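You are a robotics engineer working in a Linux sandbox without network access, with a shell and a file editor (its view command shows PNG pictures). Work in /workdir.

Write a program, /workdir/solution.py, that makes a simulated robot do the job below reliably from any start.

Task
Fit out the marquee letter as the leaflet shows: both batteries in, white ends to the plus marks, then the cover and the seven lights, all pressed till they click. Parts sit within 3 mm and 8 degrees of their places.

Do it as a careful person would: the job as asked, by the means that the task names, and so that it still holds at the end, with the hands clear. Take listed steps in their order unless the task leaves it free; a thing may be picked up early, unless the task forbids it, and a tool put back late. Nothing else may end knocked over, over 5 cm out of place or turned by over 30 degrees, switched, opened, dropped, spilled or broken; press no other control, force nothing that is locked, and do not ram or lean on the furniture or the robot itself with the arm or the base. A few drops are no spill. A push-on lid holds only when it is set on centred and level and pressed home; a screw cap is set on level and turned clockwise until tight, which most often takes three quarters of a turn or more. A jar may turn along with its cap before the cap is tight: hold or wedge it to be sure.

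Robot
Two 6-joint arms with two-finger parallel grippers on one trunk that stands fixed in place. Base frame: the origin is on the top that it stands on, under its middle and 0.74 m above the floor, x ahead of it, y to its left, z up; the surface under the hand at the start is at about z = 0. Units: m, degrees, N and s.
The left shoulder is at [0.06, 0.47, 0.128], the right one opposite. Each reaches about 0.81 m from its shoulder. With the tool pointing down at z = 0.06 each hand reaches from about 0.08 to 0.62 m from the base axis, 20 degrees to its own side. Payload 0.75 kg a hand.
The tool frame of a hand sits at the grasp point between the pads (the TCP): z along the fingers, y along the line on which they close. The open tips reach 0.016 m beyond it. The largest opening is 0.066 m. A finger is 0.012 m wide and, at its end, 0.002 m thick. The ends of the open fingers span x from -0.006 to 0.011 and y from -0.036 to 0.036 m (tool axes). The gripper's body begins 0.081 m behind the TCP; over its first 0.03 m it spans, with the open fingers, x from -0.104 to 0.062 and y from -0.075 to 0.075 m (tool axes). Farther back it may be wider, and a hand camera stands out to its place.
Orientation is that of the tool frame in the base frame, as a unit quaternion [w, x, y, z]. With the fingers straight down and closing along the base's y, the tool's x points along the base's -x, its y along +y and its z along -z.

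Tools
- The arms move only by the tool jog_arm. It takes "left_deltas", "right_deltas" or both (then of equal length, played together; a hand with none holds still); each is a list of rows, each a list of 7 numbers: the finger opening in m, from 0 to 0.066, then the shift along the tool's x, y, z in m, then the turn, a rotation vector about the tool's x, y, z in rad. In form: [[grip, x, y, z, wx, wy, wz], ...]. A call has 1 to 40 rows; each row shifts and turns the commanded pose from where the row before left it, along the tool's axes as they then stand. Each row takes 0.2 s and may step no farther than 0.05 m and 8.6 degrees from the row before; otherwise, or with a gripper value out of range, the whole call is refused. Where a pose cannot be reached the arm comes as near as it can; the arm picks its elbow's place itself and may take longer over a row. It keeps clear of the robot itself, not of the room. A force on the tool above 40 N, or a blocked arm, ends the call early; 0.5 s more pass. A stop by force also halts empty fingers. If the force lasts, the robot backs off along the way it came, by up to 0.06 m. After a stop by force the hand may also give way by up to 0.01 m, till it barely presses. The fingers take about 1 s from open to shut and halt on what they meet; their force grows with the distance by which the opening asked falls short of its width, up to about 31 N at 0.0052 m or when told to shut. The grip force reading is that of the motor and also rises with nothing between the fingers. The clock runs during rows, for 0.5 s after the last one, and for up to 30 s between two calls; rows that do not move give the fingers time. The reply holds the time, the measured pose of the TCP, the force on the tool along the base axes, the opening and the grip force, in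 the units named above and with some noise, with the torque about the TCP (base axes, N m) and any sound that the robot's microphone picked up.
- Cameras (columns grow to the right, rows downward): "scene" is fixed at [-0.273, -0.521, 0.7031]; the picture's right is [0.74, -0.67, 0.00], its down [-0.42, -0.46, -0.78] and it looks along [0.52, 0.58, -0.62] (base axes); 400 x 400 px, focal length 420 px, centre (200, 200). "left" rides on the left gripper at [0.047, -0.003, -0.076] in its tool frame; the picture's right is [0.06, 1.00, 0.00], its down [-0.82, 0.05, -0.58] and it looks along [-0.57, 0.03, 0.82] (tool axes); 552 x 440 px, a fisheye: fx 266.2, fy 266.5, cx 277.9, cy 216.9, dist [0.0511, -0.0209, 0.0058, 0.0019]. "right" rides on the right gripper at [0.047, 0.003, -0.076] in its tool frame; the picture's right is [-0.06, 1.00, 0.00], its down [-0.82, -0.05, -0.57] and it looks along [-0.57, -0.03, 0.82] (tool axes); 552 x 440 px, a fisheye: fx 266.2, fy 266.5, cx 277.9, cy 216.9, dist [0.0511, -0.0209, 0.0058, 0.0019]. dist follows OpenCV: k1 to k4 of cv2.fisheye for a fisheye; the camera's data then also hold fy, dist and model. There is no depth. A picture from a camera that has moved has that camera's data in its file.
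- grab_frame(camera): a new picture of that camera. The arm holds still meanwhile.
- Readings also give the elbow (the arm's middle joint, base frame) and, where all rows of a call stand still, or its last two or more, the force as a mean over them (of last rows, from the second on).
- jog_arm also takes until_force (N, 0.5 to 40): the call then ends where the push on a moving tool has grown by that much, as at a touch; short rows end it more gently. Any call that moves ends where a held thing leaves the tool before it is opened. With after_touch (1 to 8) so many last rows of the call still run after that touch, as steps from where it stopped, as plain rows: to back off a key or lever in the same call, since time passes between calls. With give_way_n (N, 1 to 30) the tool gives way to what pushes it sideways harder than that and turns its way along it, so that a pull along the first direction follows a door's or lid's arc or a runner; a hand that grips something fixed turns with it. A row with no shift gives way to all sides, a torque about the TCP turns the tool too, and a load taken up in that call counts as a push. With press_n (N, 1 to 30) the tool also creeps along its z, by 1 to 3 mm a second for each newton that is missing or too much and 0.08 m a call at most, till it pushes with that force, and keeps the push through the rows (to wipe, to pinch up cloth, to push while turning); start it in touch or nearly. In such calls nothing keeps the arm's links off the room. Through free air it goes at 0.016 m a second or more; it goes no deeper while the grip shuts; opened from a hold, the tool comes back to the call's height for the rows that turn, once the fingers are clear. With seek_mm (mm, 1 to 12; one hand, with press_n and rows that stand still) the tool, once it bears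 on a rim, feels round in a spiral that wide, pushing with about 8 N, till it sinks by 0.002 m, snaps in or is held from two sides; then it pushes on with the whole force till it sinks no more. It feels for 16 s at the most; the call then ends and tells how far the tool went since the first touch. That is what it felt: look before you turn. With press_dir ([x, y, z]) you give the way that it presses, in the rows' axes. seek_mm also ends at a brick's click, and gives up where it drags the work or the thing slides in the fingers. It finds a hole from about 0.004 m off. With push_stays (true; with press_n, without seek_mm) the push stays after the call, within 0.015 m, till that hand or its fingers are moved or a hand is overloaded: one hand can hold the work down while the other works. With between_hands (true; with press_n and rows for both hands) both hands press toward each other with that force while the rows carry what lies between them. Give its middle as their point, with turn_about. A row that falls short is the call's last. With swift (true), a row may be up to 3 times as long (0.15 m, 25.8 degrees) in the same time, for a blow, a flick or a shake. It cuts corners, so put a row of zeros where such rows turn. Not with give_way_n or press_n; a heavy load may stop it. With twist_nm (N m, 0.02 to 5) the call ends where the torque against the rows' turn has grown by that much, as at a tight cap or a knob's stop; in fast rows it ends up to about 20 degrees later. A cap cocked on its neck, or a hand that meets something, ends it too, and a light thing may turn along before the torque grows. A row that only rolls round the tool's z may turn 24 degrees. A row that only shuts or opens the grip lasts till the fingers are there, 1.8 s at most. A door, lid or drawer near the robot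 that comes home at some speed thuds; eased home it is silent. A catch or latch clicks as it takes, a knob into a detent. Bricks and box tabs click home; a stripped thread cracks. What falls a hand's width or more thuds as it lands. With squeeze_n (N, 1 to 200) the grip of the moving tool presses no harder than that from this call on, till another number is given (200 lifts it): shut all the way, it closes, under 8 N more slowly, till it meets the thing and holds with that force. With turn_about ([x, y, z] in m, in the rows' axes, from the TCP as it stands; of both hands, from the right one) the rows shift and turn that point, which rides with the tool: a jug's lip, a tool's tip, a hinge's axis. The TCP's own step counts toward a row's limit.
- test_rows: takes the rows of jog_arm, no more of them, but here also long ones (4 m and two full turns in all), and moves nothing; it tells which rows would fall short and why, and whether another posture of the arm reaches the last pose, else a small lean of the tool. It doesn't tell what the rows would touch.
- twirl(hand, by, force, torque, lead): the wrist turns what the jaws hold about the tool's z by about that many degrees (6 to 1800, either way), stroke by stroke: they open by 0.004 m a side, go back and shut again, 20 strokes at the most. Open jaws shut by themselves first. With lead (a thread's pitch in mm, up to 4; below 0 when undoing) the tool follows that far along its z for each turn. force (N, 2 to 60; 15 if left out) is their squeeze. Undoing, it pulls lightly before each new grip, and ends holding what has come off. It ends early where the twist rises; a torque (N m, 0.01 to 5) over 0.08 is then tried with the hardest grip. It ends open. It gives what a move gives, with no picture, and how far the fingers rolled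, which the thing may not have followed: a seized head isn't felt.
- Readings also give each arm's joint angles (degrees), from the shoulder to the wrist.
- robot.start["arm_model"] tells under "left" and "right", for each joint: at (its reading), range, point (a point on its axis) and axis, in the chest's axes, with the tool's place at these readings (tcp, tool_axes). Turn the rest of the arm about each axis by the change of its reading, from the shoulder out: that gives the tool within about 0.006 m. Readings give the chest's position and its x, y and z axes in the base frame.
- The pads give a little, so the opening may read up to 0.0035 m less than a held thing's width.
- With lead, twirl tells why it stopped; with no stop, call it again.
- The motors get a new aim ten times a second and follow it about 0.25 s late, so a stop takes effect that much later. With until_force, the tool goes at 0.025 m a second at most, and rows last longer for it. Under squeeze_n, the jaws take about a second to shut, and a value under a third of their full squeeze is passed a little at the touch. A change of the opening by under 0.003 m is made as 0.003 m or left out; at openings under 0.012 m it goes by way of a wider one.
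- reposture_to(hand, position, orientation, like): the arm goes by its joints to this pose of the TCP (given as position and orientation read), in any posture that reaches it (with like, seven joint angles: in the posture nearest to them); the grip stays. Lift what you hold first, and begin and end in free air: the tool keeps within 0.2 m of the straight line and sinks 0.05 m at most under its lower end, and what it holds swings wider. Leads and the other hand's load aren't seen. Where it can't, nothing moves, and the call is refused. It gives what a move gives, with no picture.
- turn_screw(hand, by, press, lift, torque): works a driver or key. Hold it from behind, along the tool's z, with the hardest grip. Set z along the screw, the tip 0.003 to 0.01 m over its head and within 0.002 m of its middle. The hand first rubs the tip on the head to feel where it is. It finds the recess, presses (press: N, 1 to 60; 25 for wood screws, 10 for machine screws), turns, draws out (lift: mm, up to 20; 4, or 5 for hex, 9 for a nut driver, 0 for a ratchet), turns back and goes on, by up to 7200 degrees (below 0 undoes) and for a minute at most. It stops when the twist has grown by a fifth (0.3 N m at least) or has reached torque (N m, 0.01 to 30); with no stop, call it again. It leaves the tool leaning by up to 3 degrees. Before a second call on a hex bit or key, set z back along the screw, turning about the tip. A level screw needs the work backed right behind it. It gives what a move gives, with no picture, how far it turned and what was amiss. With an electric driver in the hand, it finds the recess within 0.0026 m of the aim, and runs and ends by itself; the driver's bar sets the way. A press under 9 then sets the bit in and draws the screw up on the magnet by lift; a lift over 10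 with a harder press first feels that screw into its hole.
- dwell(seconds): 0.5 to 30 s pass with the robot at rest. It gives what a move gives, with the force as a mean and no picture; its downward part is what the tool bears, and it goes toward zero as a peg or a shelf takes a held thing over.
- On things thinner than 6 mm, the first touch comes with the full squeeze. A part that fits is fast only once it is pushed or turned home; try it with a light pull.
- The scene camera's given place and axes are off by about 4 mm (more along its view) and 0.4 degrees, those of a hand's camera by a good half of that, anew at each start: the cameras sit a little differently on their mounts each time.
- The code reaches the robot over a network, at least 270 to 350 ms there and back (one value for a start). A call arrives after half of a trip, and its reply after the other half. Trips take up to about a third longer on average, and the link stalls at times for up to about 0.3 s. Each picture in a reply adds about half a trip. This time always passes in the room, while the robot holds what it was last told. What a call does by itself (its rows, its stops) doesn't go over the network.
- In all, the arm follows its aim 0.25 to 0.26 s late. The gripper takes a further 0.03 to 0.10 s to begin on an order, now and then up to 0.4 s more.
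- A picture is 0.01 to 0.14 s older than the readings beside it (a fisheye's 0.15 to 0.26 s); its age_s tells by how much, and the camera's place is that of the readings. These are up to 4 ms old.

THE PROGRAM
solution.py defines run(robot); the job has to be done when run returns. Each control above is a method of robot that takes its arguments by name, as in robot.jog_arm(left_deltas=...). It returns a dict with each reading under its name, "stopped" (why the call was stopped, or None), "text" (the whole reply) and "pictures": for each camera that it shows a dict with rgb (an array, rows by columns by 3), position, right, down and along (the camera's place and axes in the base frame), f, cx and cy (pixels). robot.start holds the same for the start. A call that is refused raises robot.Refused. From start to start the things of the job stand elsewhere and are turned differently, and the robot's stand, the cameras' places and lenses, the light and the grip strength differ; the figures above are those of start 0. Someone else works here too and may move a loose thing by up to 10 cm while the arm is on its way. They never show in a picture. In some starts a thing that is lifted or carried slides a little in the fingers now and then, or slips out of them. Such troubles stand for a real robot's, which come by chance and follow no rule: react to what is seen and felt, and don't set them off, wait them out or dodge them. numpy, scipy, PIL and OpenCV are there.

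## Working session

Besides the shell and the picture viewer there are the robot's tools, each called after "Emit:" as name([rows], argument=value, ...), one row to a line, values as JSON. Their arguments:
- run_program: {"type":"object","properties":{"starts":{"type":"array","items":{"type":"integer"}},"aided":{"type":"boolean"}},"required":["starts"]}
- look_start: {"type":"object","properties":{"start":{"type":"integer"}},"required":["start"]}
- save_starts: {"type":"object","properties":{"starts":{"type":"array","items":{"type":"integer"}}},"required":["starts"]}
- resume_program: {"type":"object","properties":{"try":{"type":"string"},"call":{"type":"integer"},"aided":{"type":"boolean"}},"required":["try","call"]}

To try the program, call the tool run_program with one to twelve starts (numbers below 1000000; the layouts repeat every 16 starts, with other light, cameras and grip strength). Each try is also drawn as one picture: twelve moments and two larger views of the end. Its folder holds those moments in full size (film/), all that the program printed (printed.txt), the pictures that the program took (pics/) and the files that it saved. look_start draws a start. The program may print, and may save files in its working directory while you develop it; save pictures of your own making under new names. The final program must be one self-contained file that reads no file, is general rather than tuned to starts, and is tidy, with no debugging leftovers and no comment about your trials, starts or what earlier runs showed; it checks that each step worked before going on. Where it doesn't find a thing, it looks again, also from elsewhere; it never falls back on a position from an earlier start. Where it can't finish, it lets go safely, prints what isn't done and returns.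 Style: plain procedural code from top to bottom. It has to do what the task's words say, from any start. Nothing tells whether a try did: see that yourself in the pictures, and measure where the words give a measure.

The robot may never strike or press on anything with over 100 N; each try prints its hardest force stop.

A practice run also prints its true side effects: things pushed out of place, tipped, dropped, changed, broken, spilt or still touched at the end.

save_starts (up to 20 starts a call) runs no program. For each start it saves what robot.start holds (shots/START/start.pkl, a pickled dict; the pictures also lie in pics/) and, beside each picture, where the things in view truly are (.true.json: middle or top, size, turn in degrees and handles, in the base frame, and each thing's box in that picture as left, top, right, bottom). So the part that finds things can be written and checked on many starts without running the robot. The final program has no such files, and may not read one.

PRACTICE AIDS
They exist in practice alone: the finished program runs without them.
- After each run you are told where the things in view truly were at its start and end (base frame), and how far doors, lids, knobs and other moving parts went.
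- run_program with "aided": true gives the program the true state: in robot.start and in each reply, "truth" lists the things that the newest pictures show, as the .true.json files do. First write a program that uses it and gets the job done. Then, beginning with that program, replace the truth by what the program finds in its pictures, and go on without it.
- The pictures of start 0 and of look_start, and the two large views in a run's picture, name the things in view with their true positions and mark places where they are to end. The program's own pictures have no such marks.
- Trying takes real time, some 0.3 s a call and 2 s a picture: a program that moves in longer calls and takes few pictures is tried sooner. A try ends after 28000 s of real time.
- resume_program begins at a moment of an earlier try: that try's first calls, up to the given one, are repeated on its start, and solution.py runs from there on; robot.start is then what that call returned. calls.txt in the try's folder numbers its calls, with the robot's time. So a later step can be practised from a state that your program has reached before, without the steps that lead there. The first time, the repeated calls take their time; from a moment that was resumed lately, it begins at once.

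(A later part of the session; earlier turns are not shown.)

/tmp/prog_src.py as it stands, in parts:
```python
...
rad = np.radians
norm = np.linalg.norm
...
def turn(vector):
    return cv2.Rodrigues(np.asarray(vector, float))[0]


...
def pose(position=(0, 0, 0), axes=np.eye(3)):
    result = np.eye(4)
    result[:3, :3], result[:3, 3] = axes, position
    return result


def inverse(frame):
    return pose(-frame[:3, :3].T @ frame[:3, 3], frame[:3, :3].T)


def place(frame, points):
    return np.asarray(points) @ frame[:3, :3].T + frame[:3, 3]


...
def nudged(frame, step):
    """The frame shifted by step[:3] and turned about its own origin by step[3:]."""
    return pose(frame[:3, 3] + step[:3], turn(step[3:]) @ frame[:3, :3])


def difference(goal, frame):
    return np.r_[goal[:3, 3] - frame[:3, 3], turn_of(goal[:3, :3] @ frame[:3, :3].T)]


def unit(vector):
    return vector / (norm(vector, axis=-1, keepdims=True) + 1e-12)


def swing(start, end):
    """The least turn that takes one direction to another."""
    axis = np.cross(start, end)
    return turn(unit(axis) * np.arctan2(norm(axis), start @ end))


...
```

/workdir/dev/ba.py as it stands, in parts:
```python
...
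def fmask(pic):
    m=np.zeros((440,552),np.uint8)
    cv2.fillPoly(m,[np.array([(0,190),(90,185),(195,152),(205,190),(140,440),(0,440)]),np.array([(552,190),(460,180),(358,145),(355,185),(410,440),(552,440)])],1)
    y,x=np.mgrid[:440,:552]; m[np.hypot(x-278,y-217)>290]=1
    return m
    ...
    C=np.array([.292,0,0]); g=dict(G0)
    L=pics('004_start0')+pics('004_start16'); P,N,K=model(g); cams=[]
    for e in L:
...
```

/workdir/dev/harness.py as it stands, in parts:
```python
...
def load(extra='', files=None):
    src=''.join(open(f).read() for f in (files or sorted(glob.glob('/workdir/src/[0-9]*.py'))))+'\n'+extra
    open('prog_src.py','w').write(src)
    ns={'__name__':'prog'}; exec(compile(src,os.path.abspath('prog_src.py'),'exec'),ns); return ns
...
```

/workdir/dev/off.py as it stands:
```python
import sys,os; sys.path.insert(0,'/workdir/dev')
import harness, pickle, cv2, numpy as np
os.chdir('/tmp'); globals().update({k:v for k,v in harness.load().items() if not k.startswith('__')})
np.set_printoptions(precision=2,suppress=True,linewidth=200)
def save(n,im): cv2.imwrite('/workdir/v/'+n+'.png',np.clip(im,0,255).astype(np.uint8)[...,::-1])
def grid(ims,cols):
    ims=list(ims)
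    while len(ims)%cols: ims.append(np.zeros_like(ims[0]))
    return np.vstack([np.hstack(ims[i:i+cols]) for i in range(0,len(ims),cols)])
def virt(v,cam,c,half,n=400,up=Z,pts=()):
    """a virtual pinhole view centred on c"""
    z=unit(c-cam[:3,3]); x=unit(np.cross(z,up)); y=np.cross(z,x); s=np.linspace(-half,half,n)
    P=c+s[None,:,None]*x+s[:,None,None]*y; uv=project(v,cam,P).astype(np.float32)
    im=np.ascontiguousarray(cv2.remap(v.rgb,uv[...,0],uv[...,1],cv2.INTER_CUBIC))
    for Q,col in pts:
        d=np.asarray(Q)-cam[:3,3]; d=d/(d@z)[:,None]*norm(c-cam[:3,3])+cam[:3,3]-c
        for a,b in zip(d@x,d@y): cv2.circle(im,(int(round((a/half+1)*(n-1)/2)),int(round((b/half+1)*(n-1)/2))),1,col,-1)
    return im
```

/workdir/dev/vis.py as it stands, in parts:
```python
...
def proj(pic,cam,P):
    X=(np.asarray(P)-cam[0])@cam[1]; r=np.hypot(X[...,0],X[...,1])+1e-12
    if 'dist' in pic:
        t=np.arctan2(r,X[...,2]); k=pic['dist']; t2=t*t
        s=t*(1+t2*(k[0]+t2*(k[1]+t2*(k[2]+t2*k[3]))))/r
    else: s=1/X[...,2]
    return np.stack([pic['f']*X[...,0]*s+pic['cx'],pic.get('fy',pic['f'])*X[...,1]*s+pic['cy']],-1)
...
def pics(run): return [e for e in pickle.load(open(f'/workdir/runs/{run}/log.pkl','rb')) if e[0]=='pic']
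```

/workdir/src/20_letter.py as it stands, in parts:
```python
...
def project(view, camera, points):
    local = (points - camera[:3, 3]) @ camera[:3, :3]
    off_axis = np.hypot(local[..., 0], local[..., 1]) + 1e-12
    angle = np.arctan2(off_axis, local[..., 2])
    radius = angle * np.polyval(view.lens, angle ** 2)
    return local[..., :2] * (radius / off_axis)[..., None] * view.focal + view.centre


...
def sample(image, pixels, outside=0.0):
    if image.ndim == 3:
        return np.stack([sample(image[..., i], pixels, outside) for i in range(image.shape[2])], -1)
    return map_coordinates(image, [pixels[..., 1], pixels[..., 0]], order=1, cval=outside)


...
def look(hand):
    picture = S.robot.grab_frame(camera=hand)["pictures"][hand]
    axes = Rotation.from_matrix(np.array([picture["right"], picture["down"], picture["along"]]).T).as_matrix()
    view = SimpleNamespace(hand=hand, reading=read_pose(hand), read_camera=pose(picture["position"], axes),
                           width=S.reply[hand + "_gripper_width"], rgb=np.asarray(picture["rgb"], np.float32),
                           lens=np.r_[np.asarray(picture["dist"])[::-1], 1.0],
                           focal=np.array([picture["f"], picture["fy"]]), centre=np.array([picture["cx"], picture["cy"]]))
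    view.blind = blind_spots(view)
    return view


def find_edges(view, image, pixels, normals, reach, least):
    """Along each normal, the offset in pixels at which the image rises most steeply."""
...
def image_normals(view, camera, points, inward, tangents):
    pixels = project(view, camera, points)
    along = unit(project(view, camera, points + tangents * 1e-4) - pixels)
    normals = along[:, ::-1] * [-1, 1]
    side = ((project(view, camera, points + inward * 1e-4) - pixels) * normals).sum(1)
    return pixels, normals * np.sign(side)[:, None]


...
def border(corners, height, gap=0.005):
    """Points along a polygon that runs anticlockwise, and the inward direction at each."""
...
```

View /workdir/v/a.png

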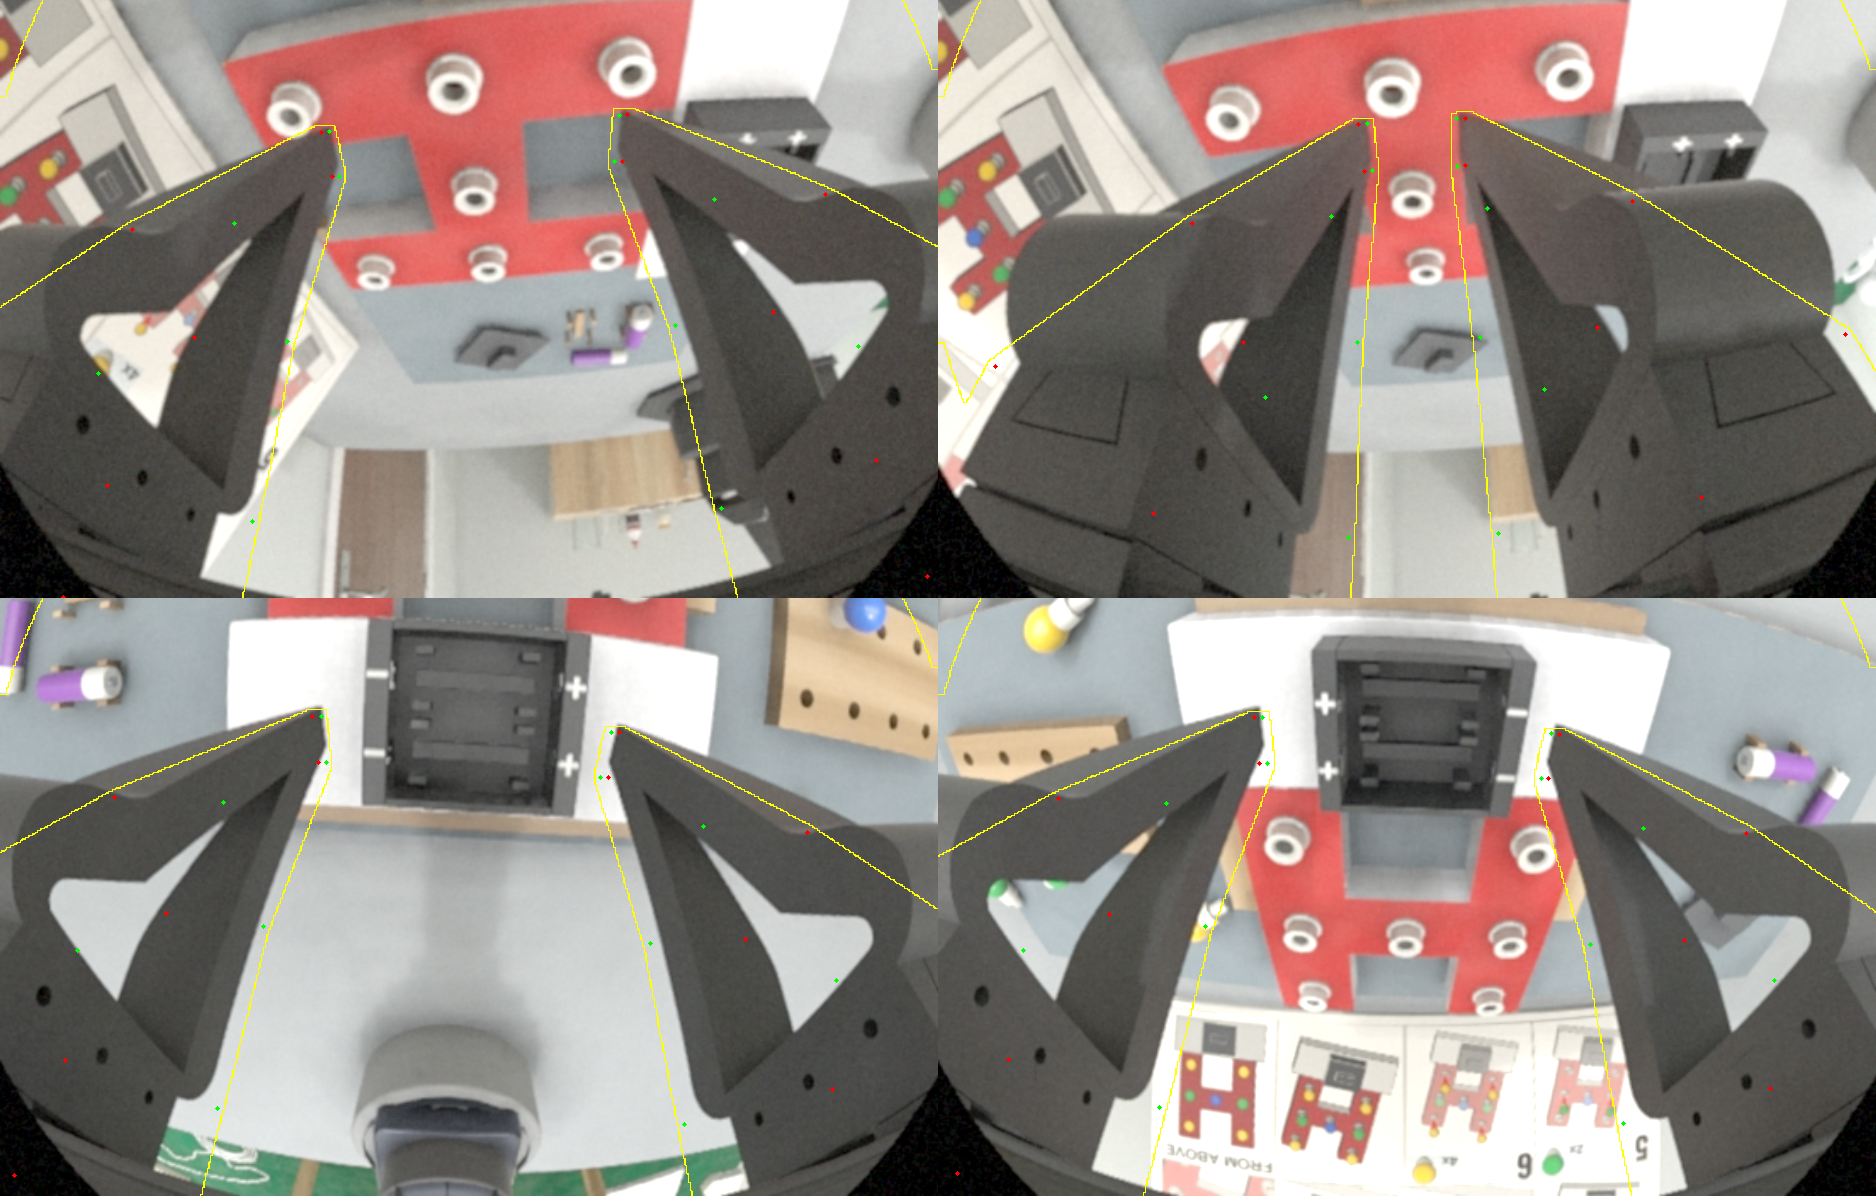

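```bash
cd /workdir/src; cat > 30_parts.py <<'EOF'


# ---------------------------------------------------------------- the parts
# A light's frame is at the globe's middle with z along the stem, a battery's at its middle with z to
# the white end, the cover's at the middle of the plate's top with z up and x along the handle.

GLOBE, COLLAR, COLLAR_END, STEM, STEM_END = 0.0105, 0.007, 0.0185, 0.0039, 0.0275
CELL, CELL_HALF, CELL_BAND = 0.007, 0.0245, 0.0105
PLATE, PLATE_TOP, HANDLE, HANDLE_TOP = np.array([0.034, 0.029]), 0.007, np.array([0.015, 0.006]), 0.012
HUES = {"yellow": (0, 1, -1), "green": (-0.6, 1, -0.4), "blue": (-0.5, -0.5, 1), "battery": (0.5, -1, 0.5)}


def channel(view, name):
    if name not in view.channels:
        if name in HUES:
            view.channels[name] = view.rgb @ np.array(HUES[name], np.float32)
        else:
            view.channels[name] = view.rgb.min(-1) if name == "white" else -view.rgb.mean(-1)
    return view.channels[name]


def arc(middle, radius, first, second, angles):
    """Points on a circle, with the inward direction and the tangent at each."""
    outward = np.cos(angles)[:, None] * first + np.sin(angles)[:, None] * second
    return middle + radius * outward, -outward, np.cross(np.cross(first, second), outward)


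def ball_outline(middle, radius, eye, angles):
    """A ball's outline as seen from the eye; angle 0 is on the side to which z points."""
    sight, share = unit(eye - middle), radius / norm(eye - middle)
    side = unit(np.cross(sight, Z))
    return arc(middle + sight * radius * share, radius * np.sqrt(1 - share ** 2), np.cross(side, sight), side, angles)


def rod_outline(radius, stations, eye):
    """The two flanks of a rod along z, as seen from the eye."""
    toward = unit(eye * [1, 1, 0])
    grazing = np.arccos(min(1.0, radius / (norm(eye[:2]) + 1e-9)))
    points, inward, _ = arc(0, radius, toward, np.cross(Z, toward), np.repeat([-grazing, grazing], len(stations)))
    return points + np.tile(stations, 2)[:, None] * Z, inward, np.tile(Z, (len(points), 1))


def rim_outline(radius, station, facing, eye, angles):
    """The rim of a rod's end that faces along z (1) or against it (-1), where it bounds the rod."""
    near = unit(eye * [1, 1, 0]) * (-1 if (eye[2] - station) * facing > 0 else 1)
    points, _, tangents = arc(station * Z, radius, near, np.cross(Z, near), angles)
    return points, np.tile(-facing * Z, (len(points), 1)), tangents


def chosen(outline, keep):
    return tuple(array[keep] for array in outline)


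def behind_ball(points, middle, radius, eye):
    sight = unit(points - eye)
    return norm(np.cross(middle - eye, sight), axis=-1) < radius


def light_outline(kind, eye):
    globe = ball_outline(np.zeros(3), GLOBE, eye, rad(np.arange(0, 360, 10)))
    if unit(eye)[2] > -0.55:
        globe = chosen(globe, ~behind_ball(globe[0], Z * 0.009, COLLAR * 1.15, eye)
                       & ~(behind_ball(globe[0], Z * 0.019, COLLAR * 1.15, eye)))
    white = [rod_outline(COLLAR, np.linspace(0.0105, COLLAR_END - 0.001, 6), eye),
             rim_outline(COLLAR, COLLAR_END, 1, eye, rad([-58, -48, 48, 58]))]
    tip = [rod_outline(STEM, np.linspace(COLLAR_END + 0.0015, STEM_END - 0.003, 4), eye),
           ball_outline(Z * (STEM_END - STEM), STEM, eye, rad(np.arange(-45, 46, 15)))]
    white += [chosen(part, ~behind_ball(part[0], Z * (COLLAR_END - 0.006), COLLAR, eye)) for part in tip]
    white = [chosen(part, ~behind_ball(part[0], np.zeros(3), GLOBE + 0.0007, eye)) for part in white]
    return [(kind, globe)] + [("white", part) for part in white]


def battery_outline(kind, eye):
    angles = rad(np.arange(-50, 51, 20))
    near = unit(eye * [1, 1, 0])
    band = arc(CELL_BAND * Z, CELL, near, np.cross(Z, near), angles)
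    return [(kind, rod_outline(CELL, np.linspace(-CELL_HALF + 0.002, CELL_BAND - 0.002, 14), eye)),
            (kind, rim_outline(CELL, -CELL_HALF, -1, eye, angles)),
            (kind, (band[0], np.tile(-Z, (len(angles), 1)), band[2])),
            ("white", rod_outline(CELL, np.linspace(CELL_BAND + 0.002, CELL_HALF - 0.002, 6), eye))]


def rectangle(half):
    return half * np.array([(-1, -1), (1, -1), (1, 1), (-1, 1)])


def cover_outline(kind, eye):
    points, inward = border(rectangle(PLATE), 0.0, 0.003)
    points[((eye - points) * inward).sum(1) < 0, 2] = -0.0015
    return [("dark", (points, inward, np.cross(inward, Z)))]


def outline(kind, eye):
    return {"battery": battery_outline, "cover": cover_outline}.get(kind, light_outline)(kind, eye)


def fit_part(kind, frame, shots, spread, reaches=(6, 4, 2.5, 2)):
    """Fit a part's frame to its outline in the shots, each a view and its camera's pose.

    The spread tells how far the frame may be off. Gives the frame and the share of edges that fit.
    """
    guess, prior = frame, np.diag(np.asarray(spread, float) ** -2.0)
    for reach in reaches:
        edges, expected = [], 0
        for view, camera in shots:
            for name, (points, inward, tangents) in outline(kind, place(inverse(frame), camera[:3, 3])):
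                if len(points):
                    axes = frame[:3, :3].T
                    pixels, normals = image_normals(view, camera, place(frame, points), inward @ axes, tangents @ axes)
                    offsets, found = find_edges(view, channel(view, name), pixels, normals, reach, 3.5)
                    expected += (sample(view.blind, pixels, 1.0) == 0).sum()
                    edges.append((view, camera, points[found], normals[found], (pixels + normals * offsets[:, None])[found]))

        def misses(trial):
            return np.concatenate([((targets - project(view, camera, place(trial, points))) * normals).sum(1)
                                   for view, camera, points, normals, targets in edges])

        for iteration in range(3):
            miss = misses(frame)
            slopes = np.stack([(miss - misses(nudged(frame, e * 1e-5))) / 1e-5 for e in np.eye(6)], 1)
            weights = 0.3 / (max(0.5, reach / 3 / (1 + iteration)) ** 2 + miss ** 2)
            frame = nudged(frame, np.linalg.solve(slopes.T @ (slopes * weights[:, None]) + prior,
                                                  slopes.T @ (weights * miss) + prior @ difference(guess, frame)))
    return frame, (abs(misses(frame)) < 0.9).sum() / max(expected, 20)
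EOF
sed -i 's/    view.blind = blind_spots(view)/    view.blind, view.channels = blind_spots(view), {}/' 20_letter.py
cat >> /workdir/dev/off.py <<'EOF'
import harness as _h
NS=fit_part.__globals__
def overlay(kind,F,v,cam,half=.035,n=360,up=Z):
    pts=[(place(F,p[0]),(255,0,0) if nm=='white' else (255,0,255)) for nm,p in outline(kind,place(inverse(F),cam[:3,3])) if len(p[0])]
    return virt(v,cam,F[:3,3],half,n,up,pts)
def resid(kind,F,shots):
    out={}
    for v,cam in shots:
        for i,(nm,(p,inw,t)) in enumerate(outline(kind,place(inverse(F),cam[:3,3]))):
            if not len(p): continue
            P=place(F,p); u,nn=image_normals(v,cam,P,inw@F[:3,:3].T,t@F[:3,:3].T); o,f=find_edges(v,channel(v,nm),u,nn,2.5,3.5)
            out.setdefault(i,[]).extend((-o*norm(P-cam[:3,3],axis=1)/266*1000)[f])
    return {i:(len(a),round(float(np.median(a)),2),round(float(np.std(a)),2)) for i,a in out.items() if len(a)}
EOF
cd /workdir/dev; python3 - <<'EOF'
from off import *
V,L=pickle.load(open('/workdir/runs/007_start0/views.pkl','rb'))
for v in V: v.channels={}
off=L[:3,3]-[.292,0,0]; sp=[.01]*3+[.5]*3; ims=[]
d=np.array([-np.sin(rad(72))*0+np.cos(rad(162)),np.sin(rad(162)),0])
for tag,kind,F in [('lie','yellow',None),('stand','blue',pose([0.279,-0.167,0.041]+off,swing(Z,unit(np.array([.01,0,-1]))))),('bat','battery',pose([0.247,0.244,0.018]+off,swing(Z,turn(Z*rad(170))@X))),('cover','cover',pose([0.332,0.213,0.018]+off,turn(Z*rad(61))))]:
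    sh=[(v,v.camera) for v in V if v.tag==tag]
    if F is None:
        c=[]
        for a in range(0,360,30):
            d=turn(Z*rad(a))@[.974,0,-.225]; c.append(fit_part(kind,pose([0.345,-0.12,0.02]+off-d*.0085,swing(Z,d)),sh,sp,(12,8,5,3,2)))
        F=max(c,key=lambda c:c[1])[0]
    F,q=fit_part(kind,F,sh,sp,(12,8,5,3,2,2)); print(tag,(F[:3,3]-off)*1000,F[:3,2],np.degrees(np.arcsin(F[2,2])),q,resid(kind,F,sh))
    for s in sh:
        G,q=fit_part(kind,F,[s],sp); dd=difference(G,F); print('   ',dd[:3]*1000,np.degrees(dd[3:]),round(q,2))
    ims+=[overlay(kind,F,*s,half=.05 if kind=='cover' else .032) for s in (sh[:4] if tag=='lie' else sh[1:3])]
save('a',grid(ims,5))
EOF
```

```text
lie [ 347.56 -126.48   20.07] [-0.53  0.83 -0.16] -9.491267437518573 0.5491329479768786 {0: (162, -0.28, 0.31), 1: (70, -0.02, 0.26), 2: (24, -0.9, 0.12), 3: (47, -0.01, 0.36), 4: (42, 0.07, 0.14)}
    [-1.   -0.58 -5.54] [ 9.74  5.4  -2.54] 1.0
    [-0.32 -0.48 -3.84] [ 9.57  5.07 -2.02] 0.98
    [ 1.82  4.1  -4.28] [0.77 2.54 3.44] 0.93
    [-0.23 -0.1  -5.85] [ 7.44  9.99 -0.46] 0.97
    [ 0.19 -0.57 -3.19] [ 5.04 11.97 -1.02] 1.0
    [ 1.94  0.83 -2.55] [ 1.13 13.53  6.01] 1.0
stand [ 277.15 -166.56   40.79] [ 0.15  0.29 -0.95] -71.12776762893111 0.7197452229299363 {0: (108, -0.42, 0.27), 1: (1, -0.09, 0.0), 2: (2, -0.18, 1.11), 3: (6, -0.04, 0.29), 4: (9, 0.25, 0.62)}
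    [-0.09  1.3  -1.07] [ 3.85 -3.29  6.36] 0.78
    [ 2.3   1.79 -1.69] [-3.61 -0.53 10.28] 0.75
    [-0.61  0.24 -1.15] [-1.11  8.09  8.52] 0.89
bat [248.32 243.44  17.96] [-0.98  0.18  0.02] 1.012185090938481 0.6730769230769231 {0: (112, -0.08, 0.45), 1: (24, -0.07, 0.14), 2: (24, -0.16, 0.14), 3: (48, 0.21, 0.46)}
    [-0.25  0.58 -0.04] [ 6.42  4.23 -0.06] 1.0
    [-0.15 -0.1   0.72] [-1.17  4.77  0.79] 1.0
    [-1.    2.37  2.73] [-4.64  3.44 -2.04] 0.98
    [-0.51 -0.45  1.66] [ 5.02  4.   -0.51] 1.0
cover [332.19 213.11  18.52] [-0.02  0.02  1.  ] 88.5021784571055 0.42997542997543 {0: (230, 0.16, 0.49)}
    [1.04 0.63 2.68] [-1.65  1.8  -0.15] 0.44
    [ 1.69 -0.31  2.91] [-0.39  3.7   0.04] 0.52
    [-0.9   0.41  0.83] [ 0.42  0.2  -0.34] 0.91
    [2.4  3.37 2.14] [-1.49  2.46  0.1 ] 0.55
    [ 0.69 -0.42  2.43] [ 0.43  3.14 -0.36] 0.43
```

View /workdir/v/a.png

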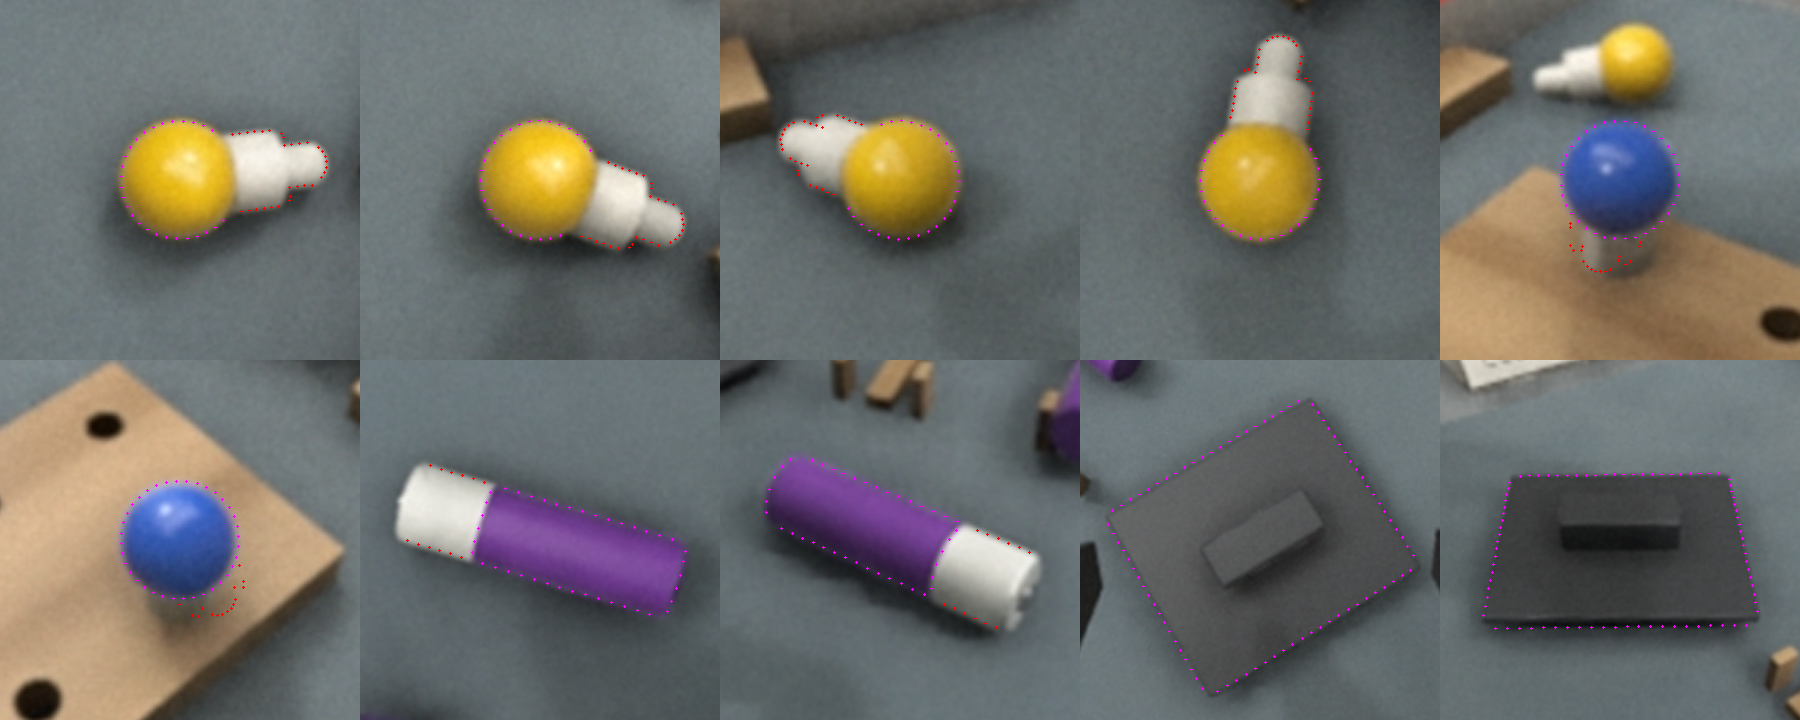

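```bash
cd /workdir/dev; python3 - <<'EOF'
from vis import *
from ba import fmask
g,cams,st=pickle.load(open('ba.pkl','rb'))
L=pics('004_start0')+pics('004_start16'); res=0.0004
X,Y=np.meshgrid(np.arange(.16,-.16,-res),np.arange(.32,-.32,-res),indexing='ij')
P=np.stack([X+.292,Y,np.full_like(X,0.023)],-1); acc=np.zeros(X.shape+(3,)); W=np.zeros(X.shape)
for e,cam in list(zip(L,cams))[52:]:
    uv=proj(e[2],cam,P).astype(np.float32); im=cv2.remap(e[2]['rgb'],uv[...,0],uv[...,1],1); m=cv2.remap(1-fmask(e[2]),uv[...,0],uv[...,1],0)
    d=np.linalg.norm(P-cam[0],axis=-1); w=m*((cam[0][2]-.023)/d)**4/d**4; acc+=im*w[...,None]; W+=w
o=(acc/(W[...,None]+1e-9)).astype(np.uint8)
for y in np.arange(-.3,.31,.02):
    c=int(round((.32-y)/res)); cv2.putText(o,str(int(round(y*1000))),(c-14,12),0,.38,(255,255,0)); 
    for x in np.arange(-.14,.15,.02): cv2.circle(o,(c,int(round((.16-x)/res))),1,(255,255,0),-1)
for x in np.arange(-.14,.15,.02): cv2.putText(o,str(int(round(x*1000))),(2,int(round((.16-x)/res))+4),0,.38,(255,255,0))
save('a',o)
EOF
```

```text
(no output)
```

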